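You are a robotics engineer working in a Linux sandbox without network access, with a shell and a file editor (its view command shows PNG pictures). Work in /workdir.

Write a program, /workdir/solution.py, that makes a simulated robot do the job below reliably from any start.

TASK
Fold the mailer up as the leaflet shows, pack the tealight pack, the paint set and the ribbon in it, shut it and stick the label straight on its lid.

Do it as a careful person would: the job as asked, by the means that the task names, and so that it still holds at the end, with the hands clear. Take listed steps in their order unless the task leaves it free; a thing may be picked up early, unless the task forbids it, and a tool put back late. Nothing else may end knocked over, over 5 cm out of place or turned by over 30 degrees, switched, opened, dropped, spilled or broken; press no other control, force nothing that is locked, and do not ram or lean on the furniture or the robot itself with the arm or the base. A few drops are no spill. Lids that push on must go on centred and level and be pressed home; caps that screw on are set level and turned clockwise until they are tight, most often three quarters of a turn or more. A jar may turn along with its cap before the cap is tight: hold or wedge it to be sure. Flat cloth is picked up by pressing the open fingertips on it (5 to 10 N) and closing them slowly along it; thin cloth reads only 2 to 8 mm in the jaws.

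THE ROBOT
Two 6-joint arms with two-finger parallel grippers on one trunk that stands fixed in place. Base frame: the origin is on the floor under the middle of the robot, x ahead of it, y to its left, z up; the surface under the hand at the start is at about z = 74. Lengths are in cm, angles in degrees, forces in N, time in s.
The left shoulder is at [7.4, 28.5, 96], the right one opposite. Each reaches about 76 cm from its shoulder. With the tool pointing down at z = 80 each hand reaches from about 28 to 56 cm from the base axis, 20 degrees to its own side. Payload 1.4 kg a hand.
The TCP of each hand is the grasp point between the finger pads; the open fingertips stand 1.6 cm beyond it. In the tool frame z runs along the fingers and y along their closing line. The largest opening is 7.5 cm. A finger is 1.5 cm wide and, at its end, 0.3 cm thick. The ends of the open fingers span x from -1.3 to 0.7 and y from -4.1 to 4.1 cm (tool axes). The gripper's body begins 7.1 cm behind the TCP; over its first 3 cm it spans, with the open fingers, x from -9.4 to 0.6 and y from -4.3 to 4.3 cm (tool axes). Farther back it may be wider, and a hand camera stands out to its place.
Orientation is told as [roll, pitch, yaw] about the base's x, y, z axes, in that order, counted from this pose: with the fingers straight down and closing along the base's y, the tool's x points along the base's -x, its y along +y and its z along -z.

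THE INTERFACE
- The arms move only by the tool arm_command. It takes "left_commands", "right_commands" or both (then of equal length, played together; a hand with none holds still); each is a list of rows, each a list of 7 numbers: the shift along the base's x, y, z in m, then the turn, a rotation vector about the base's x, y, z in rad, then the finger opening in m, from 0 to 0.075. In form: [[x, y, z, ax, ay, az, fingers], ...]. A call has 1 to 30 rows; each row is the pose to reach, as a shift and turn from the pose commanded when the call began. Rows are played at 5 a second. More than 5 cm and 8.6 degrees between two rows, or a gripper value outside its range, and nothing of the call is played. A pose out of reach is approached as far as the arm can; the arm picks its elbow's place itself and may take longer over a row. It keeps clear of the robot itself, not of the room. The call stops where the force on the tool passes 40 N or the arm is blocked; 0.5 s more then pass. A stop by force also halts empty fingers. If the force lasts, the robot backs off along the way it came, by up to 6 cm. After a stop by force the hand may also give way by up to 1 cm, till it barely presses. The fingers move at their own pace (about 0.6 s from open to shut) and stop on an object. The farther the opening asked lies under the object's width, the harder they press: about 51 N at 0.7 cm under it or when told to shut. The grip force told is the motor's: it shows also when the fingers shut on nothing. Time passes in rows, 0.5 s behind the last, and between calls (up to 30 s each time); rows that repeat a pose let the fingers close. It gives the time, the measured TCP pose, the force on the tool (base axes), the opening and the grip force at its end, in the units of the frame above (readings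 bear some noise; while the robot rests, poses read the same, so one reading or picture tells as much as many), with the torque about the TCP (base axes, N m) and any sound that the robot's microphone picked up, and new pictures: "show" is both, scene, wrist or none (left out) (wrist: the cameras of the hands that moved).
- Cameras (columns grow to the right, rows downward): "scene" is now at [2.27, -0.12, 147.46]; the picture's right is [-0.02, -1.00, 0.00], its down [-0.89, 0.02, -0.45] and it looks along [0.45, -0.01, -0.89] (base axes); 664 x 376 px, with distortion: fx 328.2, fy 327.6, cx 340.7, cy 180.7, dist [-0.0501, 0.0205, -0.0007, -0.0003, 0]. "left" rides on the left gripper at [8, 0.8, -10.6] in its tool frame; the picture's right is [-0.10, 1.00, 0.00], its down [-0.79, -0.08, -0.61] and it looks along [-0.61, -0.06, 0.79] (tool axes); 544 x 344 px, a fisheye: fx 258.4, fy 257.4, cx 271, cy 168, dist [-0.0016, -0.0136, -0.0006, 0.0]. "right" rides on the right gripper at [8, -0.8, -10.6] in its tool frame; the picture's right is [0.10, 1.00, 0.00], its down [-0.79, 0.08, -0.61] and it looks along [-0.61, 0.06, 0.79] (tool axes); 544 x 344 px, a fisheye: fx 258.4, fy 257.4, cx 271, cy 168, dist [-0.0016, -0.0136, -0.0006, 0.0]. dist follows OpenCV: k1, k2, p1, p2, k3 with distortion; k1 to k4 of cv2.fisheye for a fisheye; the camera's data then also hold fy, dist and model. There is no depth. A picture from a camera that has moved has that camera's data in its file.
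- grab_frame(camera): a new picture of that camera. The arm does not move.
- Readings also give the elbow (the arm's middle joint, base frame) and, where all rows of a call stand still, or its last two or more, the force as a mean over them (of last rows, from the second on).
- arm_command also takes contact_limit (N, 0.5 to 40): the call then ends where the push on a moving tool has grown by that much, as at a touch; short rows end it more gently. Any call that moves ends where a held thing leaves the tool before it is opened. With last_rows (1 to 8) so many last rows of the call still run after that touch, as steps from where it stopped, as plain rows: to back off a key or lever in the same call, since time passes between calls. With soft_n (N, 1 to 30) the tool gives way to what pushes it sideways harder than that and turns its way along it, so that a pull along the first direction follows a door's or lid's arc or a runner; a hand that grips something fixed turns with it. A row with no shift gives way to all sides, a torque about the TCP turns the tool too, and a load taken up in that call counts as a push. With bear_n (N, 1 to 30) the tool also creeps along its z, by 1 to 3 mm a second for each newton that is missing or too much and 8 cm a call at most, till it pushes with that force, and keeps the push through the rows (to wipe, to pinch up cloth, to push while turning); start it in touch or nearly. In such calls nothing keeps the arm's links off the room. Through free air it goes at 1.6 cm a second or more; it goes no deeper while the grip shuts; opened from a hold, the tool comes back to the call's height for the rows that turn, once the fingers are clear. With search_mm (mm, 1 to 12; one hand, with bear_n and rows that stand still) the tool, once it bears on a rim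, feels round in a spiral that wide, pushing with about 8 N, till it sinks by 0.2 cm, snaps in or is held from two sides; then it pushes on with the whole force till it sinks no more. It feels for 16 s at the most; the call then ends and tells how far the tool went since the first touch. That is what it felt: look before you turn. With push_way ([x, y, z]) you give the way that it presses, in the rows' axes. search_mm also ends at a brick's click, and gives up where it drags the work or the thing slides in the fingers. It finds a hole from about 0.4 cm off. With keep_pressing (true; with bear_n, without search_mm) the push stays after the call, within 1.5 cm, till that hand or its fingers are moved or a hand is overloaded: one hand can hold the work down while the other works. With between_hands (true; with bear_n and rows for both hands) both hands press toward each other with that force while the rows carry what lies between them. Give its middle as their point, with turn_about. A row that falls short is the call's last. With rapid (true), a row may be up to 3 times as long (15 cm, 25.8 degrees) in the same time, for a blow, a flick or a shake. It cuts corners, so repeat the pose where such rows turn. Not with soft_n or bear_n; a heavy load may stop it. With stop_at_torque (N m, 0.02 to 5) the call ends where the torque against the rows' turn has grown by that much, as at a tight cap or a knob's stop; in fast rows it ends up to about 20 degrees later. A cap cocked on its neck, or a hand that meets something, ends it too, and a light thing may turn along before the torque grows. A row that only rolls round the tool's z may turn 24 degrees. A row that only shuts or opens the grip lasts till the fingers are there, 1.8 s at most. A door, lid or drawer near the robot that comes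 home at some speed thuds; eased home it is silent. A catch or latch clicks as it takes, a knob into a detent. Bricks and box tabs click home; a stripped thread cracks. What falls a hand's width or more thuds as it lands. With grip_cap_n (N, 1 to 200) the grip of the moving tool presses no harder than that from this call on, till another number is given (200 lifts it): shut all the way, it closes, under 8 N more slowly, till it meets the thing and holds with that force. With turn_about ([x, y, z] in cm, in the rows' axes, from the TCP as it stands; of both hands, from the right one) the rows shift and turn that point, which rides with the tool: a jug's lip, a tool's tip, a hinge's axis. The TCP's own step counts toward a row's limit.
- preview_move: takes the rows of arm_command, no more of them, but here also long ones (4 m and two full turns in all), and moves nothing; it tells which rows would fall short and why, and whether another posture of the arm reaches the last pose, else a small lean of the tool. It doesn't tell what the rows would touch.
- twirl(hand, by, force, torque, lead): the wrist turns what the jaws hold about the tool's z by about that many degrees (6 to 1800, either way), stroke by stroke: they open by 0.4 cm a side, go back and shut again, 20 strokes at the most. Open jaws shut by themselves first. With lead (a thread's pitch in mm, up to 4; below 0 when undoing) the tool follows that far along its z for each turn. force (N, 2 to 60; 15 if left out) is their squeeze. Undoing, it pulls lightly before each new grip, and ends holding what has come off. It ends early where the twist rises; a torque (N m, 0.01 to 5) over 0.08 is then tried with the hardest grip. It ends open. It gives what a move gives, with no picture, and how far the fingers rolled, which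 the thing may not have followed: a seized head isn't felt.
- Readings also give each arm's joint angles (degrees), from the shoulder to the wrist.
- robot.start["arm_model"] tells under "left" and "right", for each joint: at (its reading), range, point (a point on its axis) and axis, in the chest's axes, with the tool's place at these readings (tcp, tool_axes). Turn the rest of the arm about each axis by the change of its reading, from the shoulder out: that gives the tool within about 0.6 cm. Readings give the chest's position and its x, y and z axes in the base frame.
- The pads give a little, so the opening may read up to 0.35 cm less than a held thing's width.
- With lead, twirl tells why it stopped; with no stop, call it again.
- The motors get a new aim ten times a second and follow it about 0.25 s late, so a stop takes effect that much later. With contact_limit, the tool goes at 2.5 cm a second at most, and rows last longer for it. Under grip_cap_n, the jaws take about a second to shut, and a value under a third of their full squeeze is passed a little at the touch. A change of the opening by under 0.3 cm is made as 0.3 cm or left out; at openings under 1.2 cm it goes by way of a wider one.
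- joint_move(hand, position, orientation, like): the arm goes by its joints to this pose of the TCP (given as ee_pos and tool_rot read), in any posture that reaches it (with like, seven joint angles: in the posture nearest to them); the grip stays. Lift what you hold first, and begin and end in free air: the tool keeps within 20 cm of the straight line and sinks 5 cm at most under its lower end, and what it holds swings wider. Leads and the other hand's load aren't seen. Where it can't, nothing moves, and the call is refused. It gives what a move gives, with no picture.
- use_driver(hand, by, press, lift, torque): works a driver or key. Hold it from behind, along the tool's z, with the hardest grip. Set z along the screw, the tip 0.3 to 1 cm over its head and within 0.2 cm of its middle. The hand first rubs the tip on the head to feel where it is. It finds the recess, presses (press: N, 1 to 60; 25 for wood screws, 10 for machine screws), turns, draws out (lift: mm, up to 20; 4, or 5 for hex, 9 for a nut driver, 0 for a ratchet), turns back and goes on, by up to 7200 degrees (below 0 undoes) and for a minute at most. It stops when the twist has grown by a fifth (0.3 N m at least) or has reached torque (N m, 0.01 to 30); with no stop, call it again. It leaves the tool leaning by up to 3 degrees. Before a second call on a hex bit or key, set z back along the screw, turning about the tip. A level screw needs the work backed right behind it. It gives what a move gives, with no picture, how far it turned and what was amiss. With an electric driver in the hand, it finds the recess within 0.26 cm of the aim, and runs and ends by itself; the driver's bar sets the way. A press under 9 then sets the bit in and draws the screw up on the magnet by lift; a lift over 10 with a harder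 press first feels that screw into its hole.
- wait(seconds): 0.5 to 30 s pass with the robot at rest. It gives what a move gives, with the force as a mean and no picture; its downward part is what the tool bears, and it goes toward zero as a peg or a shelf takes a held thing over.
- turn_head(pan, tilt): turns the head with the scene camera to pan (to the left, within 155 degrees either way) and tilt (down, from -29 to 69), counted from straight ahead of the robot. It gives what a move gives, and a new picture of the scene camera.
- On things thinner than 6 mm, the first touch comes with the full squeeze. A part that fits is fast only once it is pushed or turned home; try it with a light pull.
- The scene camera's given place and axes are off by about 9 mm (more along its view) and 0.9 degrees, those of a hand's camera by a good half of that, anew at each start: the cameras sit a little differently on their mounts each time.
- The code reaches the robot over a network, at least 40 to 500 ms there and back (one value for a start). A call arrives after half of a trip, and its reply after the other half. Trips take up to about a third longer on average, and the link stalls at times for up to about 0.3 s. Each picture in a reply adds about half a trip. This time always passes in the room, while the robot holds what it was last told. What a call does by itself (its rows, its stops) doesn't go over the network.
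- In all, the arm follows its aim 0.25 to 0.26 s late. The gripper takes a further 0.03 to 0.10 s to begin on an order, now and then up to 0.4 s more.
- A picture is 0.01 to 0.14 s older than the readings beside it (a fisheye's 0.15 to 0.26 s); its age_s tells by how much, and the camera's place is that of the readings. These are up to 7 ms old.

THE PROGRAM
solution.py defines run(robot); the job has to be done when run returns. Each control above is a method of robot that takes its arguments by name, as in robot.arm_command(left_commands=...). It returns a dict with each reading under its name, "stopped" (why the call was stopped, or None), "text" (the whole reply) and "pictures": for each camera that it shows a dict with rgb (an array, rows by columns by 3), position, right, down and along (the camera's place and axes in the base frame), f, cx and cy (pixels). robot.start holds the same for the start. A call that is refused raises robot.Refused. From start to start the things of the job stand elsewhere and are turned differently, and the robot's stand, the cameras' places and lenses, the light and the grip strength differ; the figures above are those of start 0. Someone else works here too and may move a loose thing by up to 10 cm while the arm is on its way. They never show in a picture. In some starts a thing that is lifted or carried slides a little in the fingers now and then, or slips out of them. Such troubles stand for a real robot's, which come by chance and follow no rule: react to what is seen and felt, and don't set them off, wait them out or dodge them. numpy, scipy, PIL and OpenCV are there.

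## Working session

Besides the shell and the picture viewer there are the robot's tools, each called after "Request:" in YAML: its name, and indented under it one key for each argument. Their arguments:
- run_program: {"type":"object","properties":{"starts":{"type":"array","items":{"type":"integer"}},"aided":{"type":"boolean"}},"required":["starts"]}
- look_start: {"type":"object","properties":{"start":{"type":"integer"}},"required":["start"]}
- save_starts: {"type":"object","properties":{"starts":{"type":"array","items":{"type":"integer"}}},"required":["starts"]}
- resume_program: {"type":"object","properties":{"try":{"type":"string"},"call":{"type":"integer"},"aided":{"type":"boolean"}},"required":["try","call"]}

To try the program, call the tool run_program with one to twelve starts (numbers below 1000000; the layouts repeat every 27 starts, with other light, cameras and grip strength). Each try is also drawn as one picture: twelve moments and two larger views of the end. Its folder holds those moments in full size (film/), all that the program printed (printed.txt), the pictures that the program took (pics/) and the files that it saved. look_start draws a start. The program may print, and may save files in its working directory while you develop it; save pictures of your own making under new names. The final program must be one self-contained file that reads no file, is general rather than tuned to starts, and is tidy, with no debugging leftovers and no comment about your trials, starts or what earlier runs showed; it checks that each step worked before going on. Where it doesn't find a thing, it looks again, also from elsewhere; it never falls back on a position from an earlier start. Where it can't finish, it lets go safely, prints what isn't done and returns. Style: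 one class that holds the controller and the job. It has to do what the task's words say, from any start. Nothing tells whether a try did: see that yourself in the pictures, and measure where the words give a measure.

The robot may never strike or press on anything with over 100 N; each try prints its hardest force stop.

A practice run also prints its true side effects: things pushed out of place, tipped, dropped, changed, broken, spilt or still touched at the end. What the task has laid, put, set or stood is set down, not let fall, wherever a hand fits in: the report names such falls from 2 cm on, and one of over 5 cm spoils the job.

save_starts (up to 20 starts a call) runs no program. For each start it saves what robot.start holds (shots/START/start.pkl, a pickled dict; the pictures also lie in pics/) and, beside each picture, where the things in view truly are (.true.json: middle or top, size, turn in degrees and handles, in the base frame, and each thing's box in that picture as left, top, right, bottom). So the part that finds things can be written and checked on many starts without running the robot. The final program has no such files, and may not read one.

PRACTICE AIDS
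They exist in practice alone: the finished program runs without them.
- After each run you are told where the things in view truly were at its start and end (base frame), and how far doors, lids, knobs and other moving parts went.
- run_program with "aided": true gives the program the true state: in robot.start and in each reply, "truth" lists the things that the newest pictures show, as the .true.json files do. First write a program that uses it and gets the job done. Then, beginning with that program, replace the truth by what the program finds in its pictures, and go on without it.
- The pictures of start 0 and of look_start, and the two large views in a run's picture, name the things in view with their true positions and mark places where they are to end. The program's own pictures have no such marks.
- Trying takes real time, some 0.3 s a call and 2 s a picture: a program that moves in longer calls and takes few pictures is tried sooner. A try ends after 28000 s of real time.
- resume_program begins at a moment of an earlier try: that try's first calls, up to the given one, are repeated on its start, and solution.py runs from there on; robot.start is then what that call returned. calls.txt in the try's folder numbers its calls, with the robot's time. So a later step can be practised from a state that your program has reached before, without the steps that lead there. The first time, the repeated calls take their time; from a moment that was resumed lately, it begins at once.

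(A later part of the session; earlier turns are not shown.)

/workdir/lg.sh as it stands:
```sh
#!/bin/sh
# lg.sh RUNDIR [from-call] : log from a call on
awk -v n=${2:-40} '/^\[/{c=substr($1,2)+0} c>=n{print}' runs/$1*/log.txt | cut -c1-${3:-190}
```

Request:
resume_program:
  try: "082_start5"
  call: 296
  aided: true

```text
start 5: the program ran to its end; ended at 753 s after 50 calls; force stops 0; side effects: none; picture: runs/084_start5/film.png
truly, at the start (base frame, cm): mailer middle [42.6, -3.6, 74.1], turned -86.0 degrees; tealight pack middle [42.2, -40.5, 75.9], turned -73.0 degrees; mailer inside top [43.0, -3.6, 74.3], turned -86.0 degrees; paint set middle [50.9, -38.3, 75.9], turned -80.0 degrees; ribbon middle [59.6, -36.1, 75.8], turned -76.0 degrees; label middle [54.5, 31.0, 81.5], turned -90.0 degrees; mailer left front ear middle [33.0, 7.7, 74.1], turned to -0.0 degrees (shut 90.0, open 0.0); mailer front wall middle [33.8, -4.3, 74.1], turned to -0.0 degrees (shut 90.0, open 0.0); mailer left outer wall middle [41.6, 9.4, 74.1], turned to -0.0 degrees (shut 90.0, open 0.0); mailer left wall top middle [41.3, 12.8, 74.1], turned to 0.0 degrees (shut 90.0, open 0.0); mailer left inner wall middle [41.0, 16.3, 74.1], turned to 0.0 degrees (shut 90.0, open 0.0); mailer left back ear middle [50.3, 9.0, 74.1], turned to 0.0 degrees (shut 90.0, open 0.0); mailer right front ear middle [34.9, -16.2, 74.1], turned to -0.0 degrees (shut 90.0, open 0.0); mailer back wall middle [51.4, -2.9, 74.1], turned to -0.0 degrees (shut 90.0, open 0.0); mailer right outer wall middle [43.6, -16.6, 74.1], turned to -0.0 degrees (shut 90.0, open 0.0); mailer right wall top middle [43.8, -20.0, 74.1], turned to 0.0 degrees (shut 90.0, open 0.0)
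truly, at the end (base frame, cm): label middle [54.5, 31.0, 81.5], turned -90.0 degrees; project board middle [50.9, -38.3, 74.4], turned -76.0 degrees; mailer right wall top middle [39.7, -13.4, 80.5], turned to 82.2 degrees (shut 90.0, open 0.0); mailer left wall top middle [39.2, 5.6, 80.4], turned to 91.2 degrees (shut 90.0, open 0.0); mailer right outer wall middle [39.7, -13.8, 77.3], turned to 89.6 degrees (shut 90.0, open 0.0); mailer right inner wall middle [39.7, -13.1, 77.4], turned to 97.1 degrees (shut 90.0, open 0.0); label feeder middle [59.5, 31.0, 77.7], turned -90.0 degrees; mailer left outer wall middle [39.2, 5.9, 77.3], turned to 89.6 degrees (shut 90.0, open 0.0); mailer left inner wall middle [39.2, 5.2, 77.3], turned to 88.2 degrees (shut 90.0, open 0.0); mailer left lid wing middle [39.3, 4.7, 77.9], turned to 91.8 degrees (shut 90.0, open 0.0); mailer lid middle [39.5, -3.9, 80.2], turned to 91.3 degrees (shut 90.0, open 0.0); mailer front wall middle [33.7, -4.1, 77.3], turned to 89.3 degrees (shut 90.0, open 0.0); mailer tuck flap middle [34.0, -4.1, 77.2], turned to 88.3 degrees (shut 90.0, open 0.0); mailer back wall middle [45.0, -3.8, 77.3], turned to 91.1 degrees (shut 90.0, open 0.0)
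truly, parts that move: mailer left front ear turns from 90 (shut) to 0 (open) degrees: -0 at the start, -0.5 to 170.2 on the way, 89.5 at the end; mailer front wall turns from 90 (shut) to 0 (open) degrees: -0 at the start, -0 to 119.5 on the way, 89.3 at the end; mailer left outer wall turns from 90 (shut) to 0 (open) degrees: -0 at the start, -0 to 90.4 on the way, 89.6 at the end; mailer left wall top turns from 90 (shut) to 0 (open) degrees: 0 at the start, 0 to 98.4 on the way, 91.2 at the end; mailer left inner wall turns from 90 (shut) to 0 (open) degrees: 0 at the start, 0 to 106.1 on the way, 88.2 at the end; mailer left back ear turns from 90 (shut) to 0 (open) degrees: 0 at the start, -40.1 to 170.1 on the way, 89.5 at the end; mailer right front ear turns from 90 (shut) to 0 (open) degrees: -0 at the start, -0 to 170.2 on the way, 89.5 at the end; mailer back wall turns from 90 (shut) to 0 (open) degrees: -0 at the start, -0.2 to 162.2 on the way, 91.1 at the end
```

```bash
cd /workdir; ./lg.sh 084 295 150 | sed 's/ R\[5\.[0-9],-7.*//'
```

```text
[297] fold_tuck:1214  T=6 | d[-0.0,0.2,0] L[7.1,-0.0,21.8]F[4,-2,0]g4.0/0
[298] fold_tuck:1221  T=14 L=6 | d[0.1,0.1,1] L[5.7,-0.1,21.8]F[4,0,3]g3.9/0
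[299] fold_tuck:1221  T=20 | d[0.1,0.1,1] L[5.1,-0.1,21.8]F[5,1,2]g3.9/0
[300] fold_tuck:1221  T=30 | d[0.1,0.1,1] L[4.3,-0.1,21.4]F[5,-1,2]g3.9/0
[301] fold_tuck:1221  T=35 | d[0.1,0.1,1] L[3.9,-0.1,21.2]F[4,0,3]g3.9/0
[302] fold_tuck:1221   | d[0.1,0.1,1] L[4.1,-0.1,21.1]F[3,-1,4]g4.2/0
[303] fold_tuck:1221   | d[0.1,0.1,1] L[4.1,-0.1,21.1]F[4,0,6]g4.2/0
[304] fold_tuck:1221   | d[0.1,0.1,1] L[3.9,-0.1,20.9]F[3,0,5]g4.2/0
[305] fold_tuck:1221  T=44 | d[0.1,0.1,1] L[3.6,-0.1,20.6]F[2,1,6]g4.2/0
[306] fold_tuck:1221  T=66 | d[0.1,0.1,1] L[3.2,-0.1,19.4]F[3,0,5]g4.5/0
[307] fold_tuck:1221  T=95 | d[0.1,0.1,1] L[2.2,0.3,17.0]F[-1,0,4]g4.8/1
[308] fold_tuck:1221  T=126 | d[0.1,0.1,1] L[3.4,0.8,14.0]F[-3,0,2]g5.1/1
[310] fold_tuck:1230  T=150 | d[-0.1,0.2,1] L[3.8,0.6,13.7]F[-1,1,2]g2.5/1 stopped in row 13 (left hand): the held thing left the tool; the commanded 
[311] fold_tuck:1232  T=96 | d[-0.1,0.2,1] L[3.0,-0.2,17.2]F[1,0,0]g5.5/0
[312] fold_tuck:1234  L=4 T=85 | d[-0.1,0.2,0] L[4.2,12.0,22.9]F[-1,0,0]g6.5/0
[313] fold_rest:1255   | d[-0.2,0.2,0] L[-5.6,1.9,3.5]F[-2,1,2]g0.2/60
[314] fold_rest:1256   | d[-0.2,0.2,0] L[-5.7,2.0,3.3]F[-1,-1,10]g0.2/60
[315] fold_rest:1257  L=0 | d[-0.2,0.2,0]
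[316] fold_rest:1258   | d[-0.2,0.2,0] R[5.6,-16.5,10.8]F[-1,0,0]g5.0/0
[317] fold_wing:1195   | d[-0.2,0.2,0] R[9.4,-11.3,12.2]F[2,-1,-2]g2.0/0
[318] fold_wing:1197  rw=23 | d[-0.2,0.1,0] R[5.1,-12.4,11.7]F[2,1,0]g2.9/0
[319] fold_wing:1197  rw=34 | d[-0.3,0.1,-1] R[4.9,-12.1,11.8]F[3,-3,-1]g5.0/0
[320] fold_wing:1197  rw=66 | d[-0.3,0.1,-1] R[5.1,-10.7,11.9]F[0,-2,1]g6.5/0
[321] fold_wing:1197  rw=100 | d[-0.3,0.1,-1] R[4.9,-8.6,11.7]F[-2,-2,0]g6.2/0
[322] fold_wing:1197  rw=127 L=-4 | d[-0.3,0.1,-1] R[5.1,-6.6,12.1]F[-2,-1,0]g4.8/1
[323] fold_wing:1198  rw=172 L=5 | d[-0.3,0.1,-1] R[5.0,-6.3,11.8]F[-2,-2,3]g0.5/60
[324] fold_wing:1199  rw=91 | d[-0.3,0.1,-1] R[5.7,-15.2,11.6]F[-1,1,1]g6.5/0
[325] fold_rest:1260   | d[-0.3,0.1,-1] L[-7.1,2.0,9.3]F[0,-1,0]g5.0/0
[326] fold_rest:1261   | d[-0.3,0.1,-1] L[-2.9,28.1,17.1]F[-1,1,-1]g0.0/46 R[-2.6,-28.3,17.2]F[0,0,-1]g0.0/41
== shut call 326 t=716 cpu=1 [40.34 -4.1   0.02] ri=97 rt=82 rfe=90 li=88 ro=90 lt=91 lfe=90 lo=90 lbe=90 lw=92 B=89 L=5 F=91 rbe=90 rw=91 T=84
[327] shut_lid:1274  L=0 | d[-0.3,0.1,-1] L[4.7,12.9,19.8]F[-1,0,1]g6.5/0
    fit 2 moved [-0.27  0.07 -0.43] err [0.08 0.01 0.11] {'lid': -3} 300 1
[329] shut_lid:1275  T=126 L=10 | d[-0.1,-0.0,-0] L[2.9,-0.1,14.8]F[0,0,3]g3.3/1
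[330] shut_lid:1278  T=130 L=23 | d[-0.1,-0.0,-0] L[0.9,-0.4,13.6]F[3,-1,4]g3.3/2
[331] shut_lid:1278  T=132 L=38 | d[-0.1,-0.0,-0] L[-0.6,-0.4,11.8]F[0,0,3]g3.4/2
[332] shut_lid:1278   | d[-0.1,-0.0,-0] L[-0.7,-0.4,11.7]F[0,-2,4]g3.4/2
[333] shut_lid:1278   | d[-0.1,-0.0,-0] L[-0.8,-0.4,11.6]F[0,0,4]g3.4/3
[334] shut_lid:1278  L=40 | d[-0.1,-0.0,-0] L[-0.8,-0.3,11.6]F[0,-1,4]g3.4/3
[335] shut_lid:1278  L=42 | d[-0.1,0.1,-0] L[-1.0,-0.3,11.4]F[1,-2,4]g3.4/3
[336] shut_lid:1278  L=54 | d[-0.1,0.1,-0] L[-1.8,-0.3,10.1]F[0,0,4]g3.4/2
[337] shut_lid:1278  L=65 | d[0.1,-0.0,0] L[-2.3,-0.3,8.6]F[-1,0,3]g3.4/2
[338] shut_lid:1278  T=127 L=74 | d[0.1,-0.0,0] L[-2.7,-0.2,7.3]F[0,0,4]g3.7/1
[339] shut_lid:1279  T=88 L=91 | d[-1.3,0.3,2] L[-5.9,0.2,6.0]F[-1,1,12]g7.5/0
[340] shut_lid:1281   | d[-1.3,0.3,2] L[-6.9,6.6,16.3]F[0,0,-1]g7.5/0
[341] shut_lid:1282   | d[-1.3,0.3,2] L[-2.9,27.9,17.0]F[1,0,1]g0.0/46
    fit 2 moved [-1.21  0.3   2.25] err [0.07 0.01 0.07] {'lid': 84} 241 1
== label call 342 t=747 cpu=2 [38.87 -3.73  1.84] ri=97 rt=82 rfe=90 li=88 ro=90 lt=91 lfe=90 lo=90 lbe=90 lw=92 B=91 L=91 F=89 rbe=90 rw=91 T=88
[344] seek:651   | d[-0.1,-0.0,-0] L[1.3,30.4,17.5]F[-1,1,-1]g7.5/0
FAILED ['run:1474', 'extra:1484', 'stick_label:1346', '<genexpr>:1346', 'peel_label:1302', 'go:1293', 'move:1442', 'move:258', 'add_rows:270', 'leg:24
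```

```bash
cd /workdir; ls; wc -l src/*.py hook.py exp.py; tail -3 runs/084*/log.txt; cat exp.py
```

```text
__pycache__
cal1.py
cal2.py
cal3.py
cal4.py
core.py
cs.py
cs2.py
cs3.py
dev.py
dry.py
dry2.py
ed.py
exp.py
exp_close.py
exp_ear.py
exp_label.py
exp_left.py
exp_lid.py
exp_pack.py
exp_roll.py
exp_side.py
exp_tuck.py
fit0.py
ft.py
geo.py
geo2.py
hook.py
job.py
kin.py
lay.py
lg.sh
loc_test.py
mk.sh
mont.py
o.sh
off.py
old
opt.py
out.sh
pics
runs
shots
sn.py
snaps.py
solution.py
src
st
start0
sweep.py
t1.py
t2.py
t3.py
t4.py
t5.py
t6.py
tips.py
tools.py
view
  146 src/1_head.py
  242 src/2_motion.py
  390 src/3_sight.py
  304 src/4_fold.py
   96 src/5_pack.py
  107 src/6_lid.py
  100 src/7_label.py
   10 src/8_job.py
   86 hook.py
    3 exp.py
 1484 total
== label call 342 t=747 cpu=2 [38.87 -3.73  1.84] ri=97 rt=82 rfe=90 li=88 ro=90 lt=91 lfe=90 lo=90 lbe=90 lw=92 B=91 L=91 F=89 rbe=90 rw=91 T=88
[344] seek:651   | d[-0.1,-0.0,-0] L[1.3,30.4,17.5]F[-1,1,-1]g7.5/0
FAILED ['run:1474', 'extra:1484', 'stick_label:1346', '<genexpr>:1346', 'peel_label:1302', 'go:1293', 'move:1442', 'move:258', 'add_rows:270', 'leg:244', 'straight:241'] RuntimeError("the left hand can't reach [62. 38. 84.]")
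RESUME=('/workdir/runs/082_start5/ck_tuck.pkl','flaps'); UNTIL='flaps'
def extra(s):
    s.fold_rest(); s.save('shut'); s.shut_lid(); s.save('label'); s.stick_label(); s.save('end')
```

```bash
cd /workdir; cat src/1_head.py src/2_motion.py
```

```text
"""Folds a roll-end mailer from its flat blank, packs three things in it, shuts it and labels its lid.

Lengths are in cm, angles in degrees and forces in N. The mailer's frame has its origin on the table under the middle
of the base panel, u toward the lid and v to the left. A waypoint is a dict with the fingertips' place (tip), the
tool's axes (rot), the opening (grip) and the force and torque that the soft arm is to exert there (push).
"""
import re
from types import SimpleNamespace

import cv2
import numpy as np
from scipy.ndimage import map_coordinates
from scipy.optimize import least_squares, minimize
from scipy.spatial.transform import Rotation

HANDS = ("left", "right")
SIDE = {"left": 1, "right": -1}
OTHER = {"left": "right", "right": "left"}
UP = np.array([0.0, 0.0, 1.0])
TABLE = 74.0

JOINTS = [0, 1, 3, 4, 5, 6]
DOWN = np.diag([-1.0, 1.0, -1.0])
TIP = np.array([0.0, 0.0, 1.6])
WRIST = np.array([4.4, 0.0, 16.63])
UPPER_ARM, FOREARM = 26.4, np.hypot(6, 24.5)
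TIP_CORNERS = np.array([[0.67, 3.95, 1.6], [0.67, -3.95, 1.6]])
FRICTION = np.array([0.17, 0.68, 0.45, 0.3, 0.35, 0.33])
STIFFNESS = np.array([80.0, 80.0, 80.0, 10.0, 10.0, 10.0])

CARD = 0.29
LID_TOP = 6.6
# Panels of the flat blank: parent, the way from the crease to the free edge, corners (the first lies on the crease).
PANELS = {
    "base": (None, None, [(-5.62, -9.82), (5.62, -9.82), (5.62, 9.82), (-5.62, 9.82)]),
    "front": ("base", (-1, 0), [(-5.62, -9.45), (-11.85, -9.45), (-11.85, 9.45), (-5.62, 9.45)]),
    "back": ("base", (1, 0), [(5.62, -9.45), (11.93, -9.45), (11.93, 9.45), (5.62, 9.45)]),
    "lid": ("back", (1, 0), [(11.93, -8.62), (22.95, -8.62), (22.95, 8.62), (11.93, 8.62)]),
    "tuck": ("lid", (1, 0), [(22.95, -8.2), (27, -8.2), (28.1, -7.6), (28.55, -6.4), (28.55, 6.4), (28.1, 7.6),
                             (27, 8.2), (22.95, 8.2)])}
SIDE_PANELS = {
    "front_ear": ("front", [(-5.9, 9.45), (-5.9, 14.6), (-10.3, 14.6), (-11.6, 12.2), (-11.6, 9.45)]),
    "back_ear": ("back", [(5.9, 9.45), (5.9, 14.6), (10.3, 14.6), (11.7, 12.2), (11.7, 9.45)]),
    "wing": ("lid", [(12.2, 8.62), (13.2, 10.8), (15, 12.7), (17.5, 13.8), (20.5, 13.8), (22.6, 8.62)]),
    "outer": ("base", [(-5.65, 9.82), (-5.65, 16.14), (5.65, 16.14), (5.65, 9.82)]),
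    "top": ("{}_outer", [(-5.5, 16.14), (-5.3, 16.83), (5.3, 16.83), (5.5, 16.14)]),
    "inner": ("{}_top", [(-5.3, 16.83), (-5.1, 22.9), (5.1, 22.9), (5.3, 16.83)])}
PANELS.update({f"{hand}_{name}": (parent.format(hand), (0, side), [(u, side * v) for u, v in corners])
               for hand, side in SIDE.items() for name, (parent, corners) in SIDE_PANELS.items()})
RIMS = {name: np.vstack([np.linspace(a, b, int(np.hypot(*np.subtract(b, a)) / 0.6) + 1, endpoint=False)
                         for a, b in zip(corners, np.roll(corners, -1, 0))])
        for name, (_, _, corners) in PANELS.items()}
FLAT = np.vstack(list(RIMS.values()))
# Points of the table that have to be free to fold the right side and the left side, and to pack and shut the mailer.
ROOM_RIGHT = np.vstack([FLAT[FLAT[:, 0] > -4], [(u, -24) for u in range(3, 22, 3)], [(-3.5, 24)]])
ROOM_LEFT = np.array([(u, 28 if u > 3 else 34.5) for u in range(-3, 21, 3)] + [(u, -11) for u in (-3, 0, 3, 6)])
ROOM_TRAY = np.array([(u, v) for u in (-3, 0, 3, 6) for v in (-11, 11)])

# Each thing's size and the height that it is expected to lie at; for those to pack, their place across the mailer and
# the tool's outward lean there.
SIZES = {"tealight pack": (8.2, 4.2, 2.0), "paint set": (8.8, 3.2, 2.0), "ribbon": (5.2, 5.2, 1.8),
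         "label": (6.6, 9.0, 0.0)}
BOARD, FEEDER = 0.9, 7.5
PLACES = {"tealight pack": (5.8, 13), "paint set": (-5.3, -10), "ribbon": (0.1, 0)}


def sin(angle):
    return np.sin(np.radians(angle))


def cos(angle):
    return np.cos(np.radians(angle))


def acos(value):
    return np.degrees(np.arccos(np.clip(value, -1, 1)))


def atan(y, x):
    return np.degrees(np.arctan2(y, x))


def turn(vector):
    """Rotation matrix of a rotation vector."""
    return cv2.Rodrigues(np.radians(np.asarray(vector, float)))[0]


def turn_of(matrix):
    """Rotation vector of a rotation matrix."""
    return Rotation.from_matrix(matrix).as_rotvec(degrees=True)


def rpy(roll, pitch, yaw):
    return turn([0, 0, yaw]) @ turn([0, pitch, 0]) @ turn([roll, 0, 0]) @ DOWN


def facing(z, x):
    """Tool axes with the fingers along z and the camera toward x."""
    x = x - z * (z @ x)
    x = x / np.linalg.norm(x)
    return np.array([x, np.cross(z, x), z]).T


def lean(hand, yaw, out, back):
    """Tool axes with the camera turned outward by yaw and the wrist leaning out and back toward the robot."""
    return turn([-SIDE[hand] * out, -back, 0]) @ turn([0, 0, -SIDE[hand] * yaw]) @ DOWN


def sideways(hand, out, back):
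    """Tool axes of a hand that reaches in from its side, with the jaws closing along u tilted up by back."""
    return turn([0, -back, 0]) @ lean(hand, 90, out, 0)


def label_grip(dip):
    """Tool axes of the left hand that has the label's near left corner between its fingers, dipping forward."""
    return turn([0, dip, 0]) @ turn([0, 0, -35]) @ facing(np.array([1.0, 0, 0]), np.array([0, -1.0, 0]))


def waypoint(tip, rot, grip=0.0, push=(0, 0, 0), **more):
    return dict(tip=np.asarray(tip, float), rot=rot, grip=grip, push=push, **more)


def beside(goal, shift, **more):
    return {**goal, "tip": goal["tip"] + shift, "push": (0, 0, 0), **more}


def backed(goal, distance, **more):
    return beside(goal, -distance * goal["rot"][:, 2], **more)


def rolled(goal, angle, v):
    """The waypoint of a hand that tips the mailer over the line on the table at v."""
    spin = turn([-np.sign(v) * angle, 0, 0])
    return {**goal, "tip": spin @ (goal["tip"] - [0, v, 0]) + [0, v, 0], "rot": spin @ goal["rot"]}


class Job:
    def __init__(self, robot):
        self.robot = robot
        self.reply = robot.start
        self.arms = {hand: self.make_arm(hand) for hand in HANDS}
        self.scene_error = np.zeros(6)
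        self.box = None
        self.angles = {}
        self.clicks = 0

    # ---------------------------------------------------------------- kinematics

    def make_arm(self, hand):
        side = SIDE[hand]
        arm = SimpleNamespace(
            hand=hand, limits=np.array(self.robot.start["arm_model"][hand]["range"])[JOINTS],
            points=np.array([[6, 0, 91.9], [8, 0, 96], [8, 0, 122.4], [2, 0, 146.9], [2, 0, 154.29], [2, 0, 154.29]])
            + [0, 30 * side, 0], axes=np.array([[0, 0, -side], *[[0, 1, 0]] * 3, [-side, 0, 0], [0, 1, 0]], float),
            error=np.zeros(21), lag=np.array([-FRICTION, FRICTION]), way=np.zeros(6),
            grip=min(self.width(hand), 7.5), push=np.zeros(6), held_box=None, sent=self.read_pose(hand))
        arm.q = self.solve(arm, *arm.sent)[0]
        return arm

    @staticmethod
    def fk(arm, q):
        """TCP, tool axes, joint points and joint axes as the motors read them."""
        rot, shift, points, axes = np.eye(3), np.zeros(3), [], []
        for point, axis, angle in zip(arm.points, arm.axes, q):
            points.append(rot @ point + shift)
            axes.append(rot @ axis)
            rot = rot @ turn(axis * angle)
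            shift = points[-1] - rot @ point
        rot = rot @ turn([90 * SIDE[arm.hand], 0, 0])
        return points[-1] + rot @ WRIST, rot, np.array(points), np.array(axes)

    @staticmethod
    def solve(arm, tcp, rot):
        """Joint readings for a pose of the TCP, and the reach that is left."""
        side, wrist = SIDE[arm.hand], tcp - rot @ WRIST - [6, 30 * SIDE[arm.hand], 96]
        swing = atan(wrist[1], wrist[0])
        rot = turn([0, 0, -swing]) @ rot
        pitch, bend = atan(rot[0, 2], rot[2, 2]) % 360, acos(-side * rot[1, 2])
        out, up = np.hypot(*wrist[:2]) - 2 - 7.39 * sin(pitch), wrist[2] - 7.39 * cos(pitch)
        elbow = max(acos((out ** 2 + up ** 2 - UPPER_ARM ** 2 - FOREARM ** 2) / (2 * UPPER_ARM * FOREARM)), 5)
        shoulder = atan(out, up) - atan(FOREARM * sin(elbow), UPPER_ARM + FOREARM * cos(elbow))
        elbow += atan(6, 24.5)
        x = turn([side * bend, 0, 0]) @ turn([0, -pitch, 0]) @ rot[:, 0]
        return (np.array([-side * swing, shoulder, elbow, pitch - shoulder - elbow, bend, atan(-x[2], x[0])]),
                UPPER_ARM + FOREARM - np.hypot(out, up))

    def true_pose(self, arm, q, error=None):
        """Where the fingertips truly are at these joint readings."""
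        error = arm.error if error is None else error
        tcp, rot = self.fk(arm, q + error[:6])[:2]
        mount = turn(error[9:12])
        rot = mount @ rot
        return arm.points[0] + mount @ (tcp - arm.points[0]) + error[6:9] + rot @ (TIP + error[18:21]), rot

    def ik(self, arm, tip, rot):
        """Joint readings that truly put the fingertips at this pose, and about how far it is within reach."""
        error = arm.error
        mount = turn(error[9:12])
        tcp = arm.points[0] + mount.T @ (tip - rot @ (TIP + error[18:21]) - error[6:9] - arm.points[0])
        q, slack = self.solve(arm, tcp, mount.T @ rot)
        q -= error[:6]
        return q, min(slack, np.minimum(q - arm.limits[:, 0], arm.limits[:, 1] - q).min() / 4)

    def margin(self, hand, *goals):
        return min(self.ik(self.arms[hand], goal["tip"], goal["rot"])[1] for goal in goals)

    def read_pose(self, hand):
        return np.array(self.reply[hand + "_ee_pos"]), rpy(*self.reply[hand + "_tool_rot"])

    def read_joints(self, hand):
        return self.solve(self.arms[hand], *self.read_pose(hand))[0]

    def width(self, hand):
        return self.reply[hand + "_grip_width"]

    def where(self, hand):
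        return self.true_pose(self.arms[hand], self.read_joints(hand))[0]

    def aim(self, hand):
        arm = self.arms[hand]
        return waypoint(*self.true_pose(arm, arm.q), arm.grip)

    # ---------------------------------------------------------------- motion

    def command_for(self, arm):
        """The row to command so that the soft joints come to arm.q and push with arm.push."""
        at, rot, points, axes = self.fk(arm, arm.q)
        torque = np.cross(axes, (at + rot @ TIP - points) / 100) @ arm.push[:3] + axes @ arm.push[3:] / 100
        q = arm.q + arm.lag[0] + (arm.lag[1] - arm.lag[0]) * (arm.way + 1) / 2 + np.degrees(torque / STIFFNESS)
        return *self.fk(arm, np.clip(q, arm.limits[:, 0] + 0.5, arm.limits[:, 1] - 0.5))[:2], arm.grip

    def leg(self, arm, goal, step):
        """The rows that a waypoint needs, and the joint readings along a straight or (if free) a swung way to it."""
        tip, rot = self.true_pose(arm, arm.q)
        shift, spin = goal.get("tip", tip) - tip, turn_of(goal.get("rot", rot) @ rot.T)
        pace, first = goal.get("step", step), arm.q

        def straight(part):
            q, margin = self.ik(arm, tip + part * shift, turn(part * spin) @ rot)
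            if margin < -2.5:
                raise RuntimeError(f"the {arm.hand} hand can't reach {np.round(tip + part * shift)}")
            return np.clip(q, arm.limits[:, 0] + 1, arm.limits[:, 1] - 1)

        last = straight(1)
        rows = max(goal.get("rows", 1), np.linalg.norm(shift) / pace, np.linalg.norm(spin) / min(6.0, 4 * pace))
        if goal.get("free"):
            return max(rows, abs(last - first).max() / 7), lambda part: first + part * (last - first)
        return rows, straight

    def move(self, step=2.5, rest=1, frame=None, **paths):
        """Moves one or both hands through waypoints, in the base frame or in the one that frame gives for a hand."""
        options = {key: paths.pop(key) for key in list(paths) if key not in HANDS}
        paths = {hand: path if isinstance(path, list) else [path] for hand, path in paths.items()}
        rows, before = {hand: [] for hand in paths}, {hand: dict(vars(self.arms[hand])) for hand in paths}
        try:
            for index in range(max(map(len, paths.values()))):
                goals = {hand: path[index] if index < len(path) else {} for hand, path in paths.items()}
                self.add_rows(rows, {hand: self.placed(goal, frame(hand)) if frame else goal
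                                     for hand, goal in goals.items()}, step)
        except RuntimeError:
            for hand, state in before.items():
                vars(self.arms[hand]).update(state)
            raise
        self.play({hand: poses + poses[-1:] * rest for hand, poses in rows.items()}, **options)

    def add_rows(self, rows, goals, step):
        legs, count = {}, 1
        for hand, goal in goals.items():
            arm = self.arms[hand]
            needed, joints = self.leg(arm, goal, step)
            extra = np.r_[goal.get("push", arm.push), 0, 0, 0][:6] - arm.push
            legs[hand] = joints, arm.push, extra, arm.grip, goal.get("grip", arm.grip) - arm.grip
            count = max(count, needed, np.linalg.norm(extra[:3]) / 2.5)
        count = int(np.ceil(count - 0.01))
        for part in np.arange(1, count + 1) / count:
            for hand, (joints, push, extra, grip, wider) in legs.items():
                arm, q = self.arms[hand], joints(part)
                arm.way = np.clip(arm.way + (q - arm.q) / 0.1, -1, 1)
                arm.q, arm.push, arm.grip = q, push + part * extra, grip + part * wider
                rows[hand].append(self.command_for(arm))

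    def play(self, rows, **options):
        while len(next(iter(rows.values()))):
            rows, commands = self.in_short_steps(rows), {}
            for hand, poses in rows.items():
                arm = self.arms[hand]
                origin, axes = arm.sent
                commands[hand + "_commands"] = [
                    [*((tcp - origin) / 100), *np.radians(turn_of(rot @ axes.T)), min(max(grip, 0), 7.5) / 100]
                    for tcp, rot, grip in poses[:30]]
                arm.sent = poses[:30][-1][:2]
            self.reply = self.robot.arm_command(**commands, **options)
            self.clicks += sum(heard.count("click") for heard in re.findall("heard:.*", self.reply["text"]))
            stop, done = self.reply["stopped"], 30
            if stop or "short" in self.reply["text"]:
                for hand, arm in self.arms.items():
                    arm.sent = self.read_pose(hand)
                    rows.setdefault(hand, [self.command_for(arm)] * len(poses))
                if not stop or "left the tool" not in stop:
                    for hand, arm in self.arms.items():
                        arm.q, arm.push = self.read_joints(hand), np.zeros(6)
                    raise RuntimeError(f"a move was cut short: {stop or 'out of reach'}")
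                done = max(int(re.search(r"row (\d+)", stop).group(1)) - 1, 0)
            rows = {hand: poses[done:] for hand, poses in rows.items()}

    def in_short_steps(self, rows):
        """Puts further rows between those that lie farther apart than a row can go."""
        last, short = {hand: self.arms[hand].sent for hand in rows}, {hand: [] for hand in rows}
        for poses in zip(*rows.values()):
            steps = [(tcp - last[hand][0], turn_of(rot @ last[hand][1].T)) for hand, (tcp, rot, _) in zip(rows, poses)]
            count = 1 + int(max(max(np.linalg.norm(shift) / 4.8, np.linalg.norm(spin) / 8.2) for shift, spin in steps))
            for hand, (shift, spin), pose in zip(rows, steps, poses):
                short[hand] += [(last[hand][0] + shift * part, turn(spin * part) @ last[hand][1], pose[2])
                                for part in np.arange(1, count + 1) / count]
                last[hand] = pose
        return short

    def settle(self, hand):
        """In free air: learns how far each joint trails and takes out what is left of the miss."""
        arm = self.arms[hand]
        for _ in range(3):
            if np.linalg.norm(self.where(hand) - self.aim(hand)["tip"]) < 0.1:
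                return
            for joint, miss in enumerate(arm.q - self.read_joints(hand)):
                if abs(arm.way[joint]) == 1 and abs(miss) < 1.5:
                    arm.lag[int(arm.way[joint] > 0), joint] += miss
                if abs(miss) > 0.06:
                    arm.way[joint] = np.sign(miss)
            self.play({hand: [self.command_for(arm)] * 2})

    def park(self, *hands):
        self.move(step=4, **{hand: waypoint([30, 42 * SIDE[hand], 96], DOWN, 7.5, free=True) for hand in hands})

    # ---------------------------------------------------------------- the mailer's frame

    @staticmethod
    def at(points, box):
        """Base-frame place of points in the frame that stands on the table at box (x, y, yaw)."""
        return np.asarray(points, float) @ turn([0, 0, box[2]]).T + [box[0], box[1], TABLE]

    def local(self, points):
        return (np.asarray(points, float) - [*self.box[:2], TABLE]) @ turn([0, 0, self.box[2]])

    def placed(self, goal, box):
        spin, goal = turn([0, 0, box[2]]), dict(goal)
        if "tip" in goal:
            goal["tip"], goal["rot"] = self.at(goal["tip"], box), spin @ goal["rot"]
        if "push" in goal:
            goal["push"] = (np.reshape(goal["push"], (-1, 3)) @ spin.T).ravel()
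        return goal

    def box_for(self, hand):
        """The mailer's place; a hand that holds it keeps the one that it took hold in or has carried it to."""
        held = self.arms[hand].held_box
        return self.box if held is None else held

    def work(self, hand=None, path=None, **more):
        """Moves through waypoints in the mailer's frame."""
        self.move(frame=self.box_for, **({hand: path} if hand else {}), **more)

    def drive(self, hand, goal, tolerance=0.5, **more):
        """Goes to a waypoint against a crease, and pushes the harder the farther it falls short."""
        self.work(hand, goal, **more)
        arm = self.arms[hand]
        way = arm.push[:3] / np.linalg.norm(arm.push[:3])
        for _ in range(4):
            miss = (self.aim(hand)["tip"] - self.where(hand)) @ way
            if miss < tolerance:
                return
            self.move(**{hand: dict(push=arm.push[:3] + way * min(1.3 * miss, 2.5))})

    @staticmethod
    def folded(name, points, angles):
        """Mailer-frame place of points of a panel, given as in the flat blank with their height over its middle."""
        points = np.asarray(points, float)
        while name != "base":
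            parent, (du, dv), corners = PANELS[name]
            if angles.get(name):
                crease = np.r_[corners[0], 0]
                points = (points - crease) @ turn(np.array([dv, -du, 0]) * angles[name]).T + crease
            name = parent
        return points + [0, 0, CARD / 2]

    def poke(self, name, u, v, angles, rot, gap, force=0.0, grip=0.0, finger=0, **more):
        """The waypoint where the fingertips, or one of them, push the outside of a panel folded to these angles."""
        point, ahead = self.folded(name, [(u, v, -gap), (u, v, 1 - gap)], angles)
        return waypoint(point + finger * rot[:, 1] * grip / 2, rot, grip, force * (ahead - point), **more)
```

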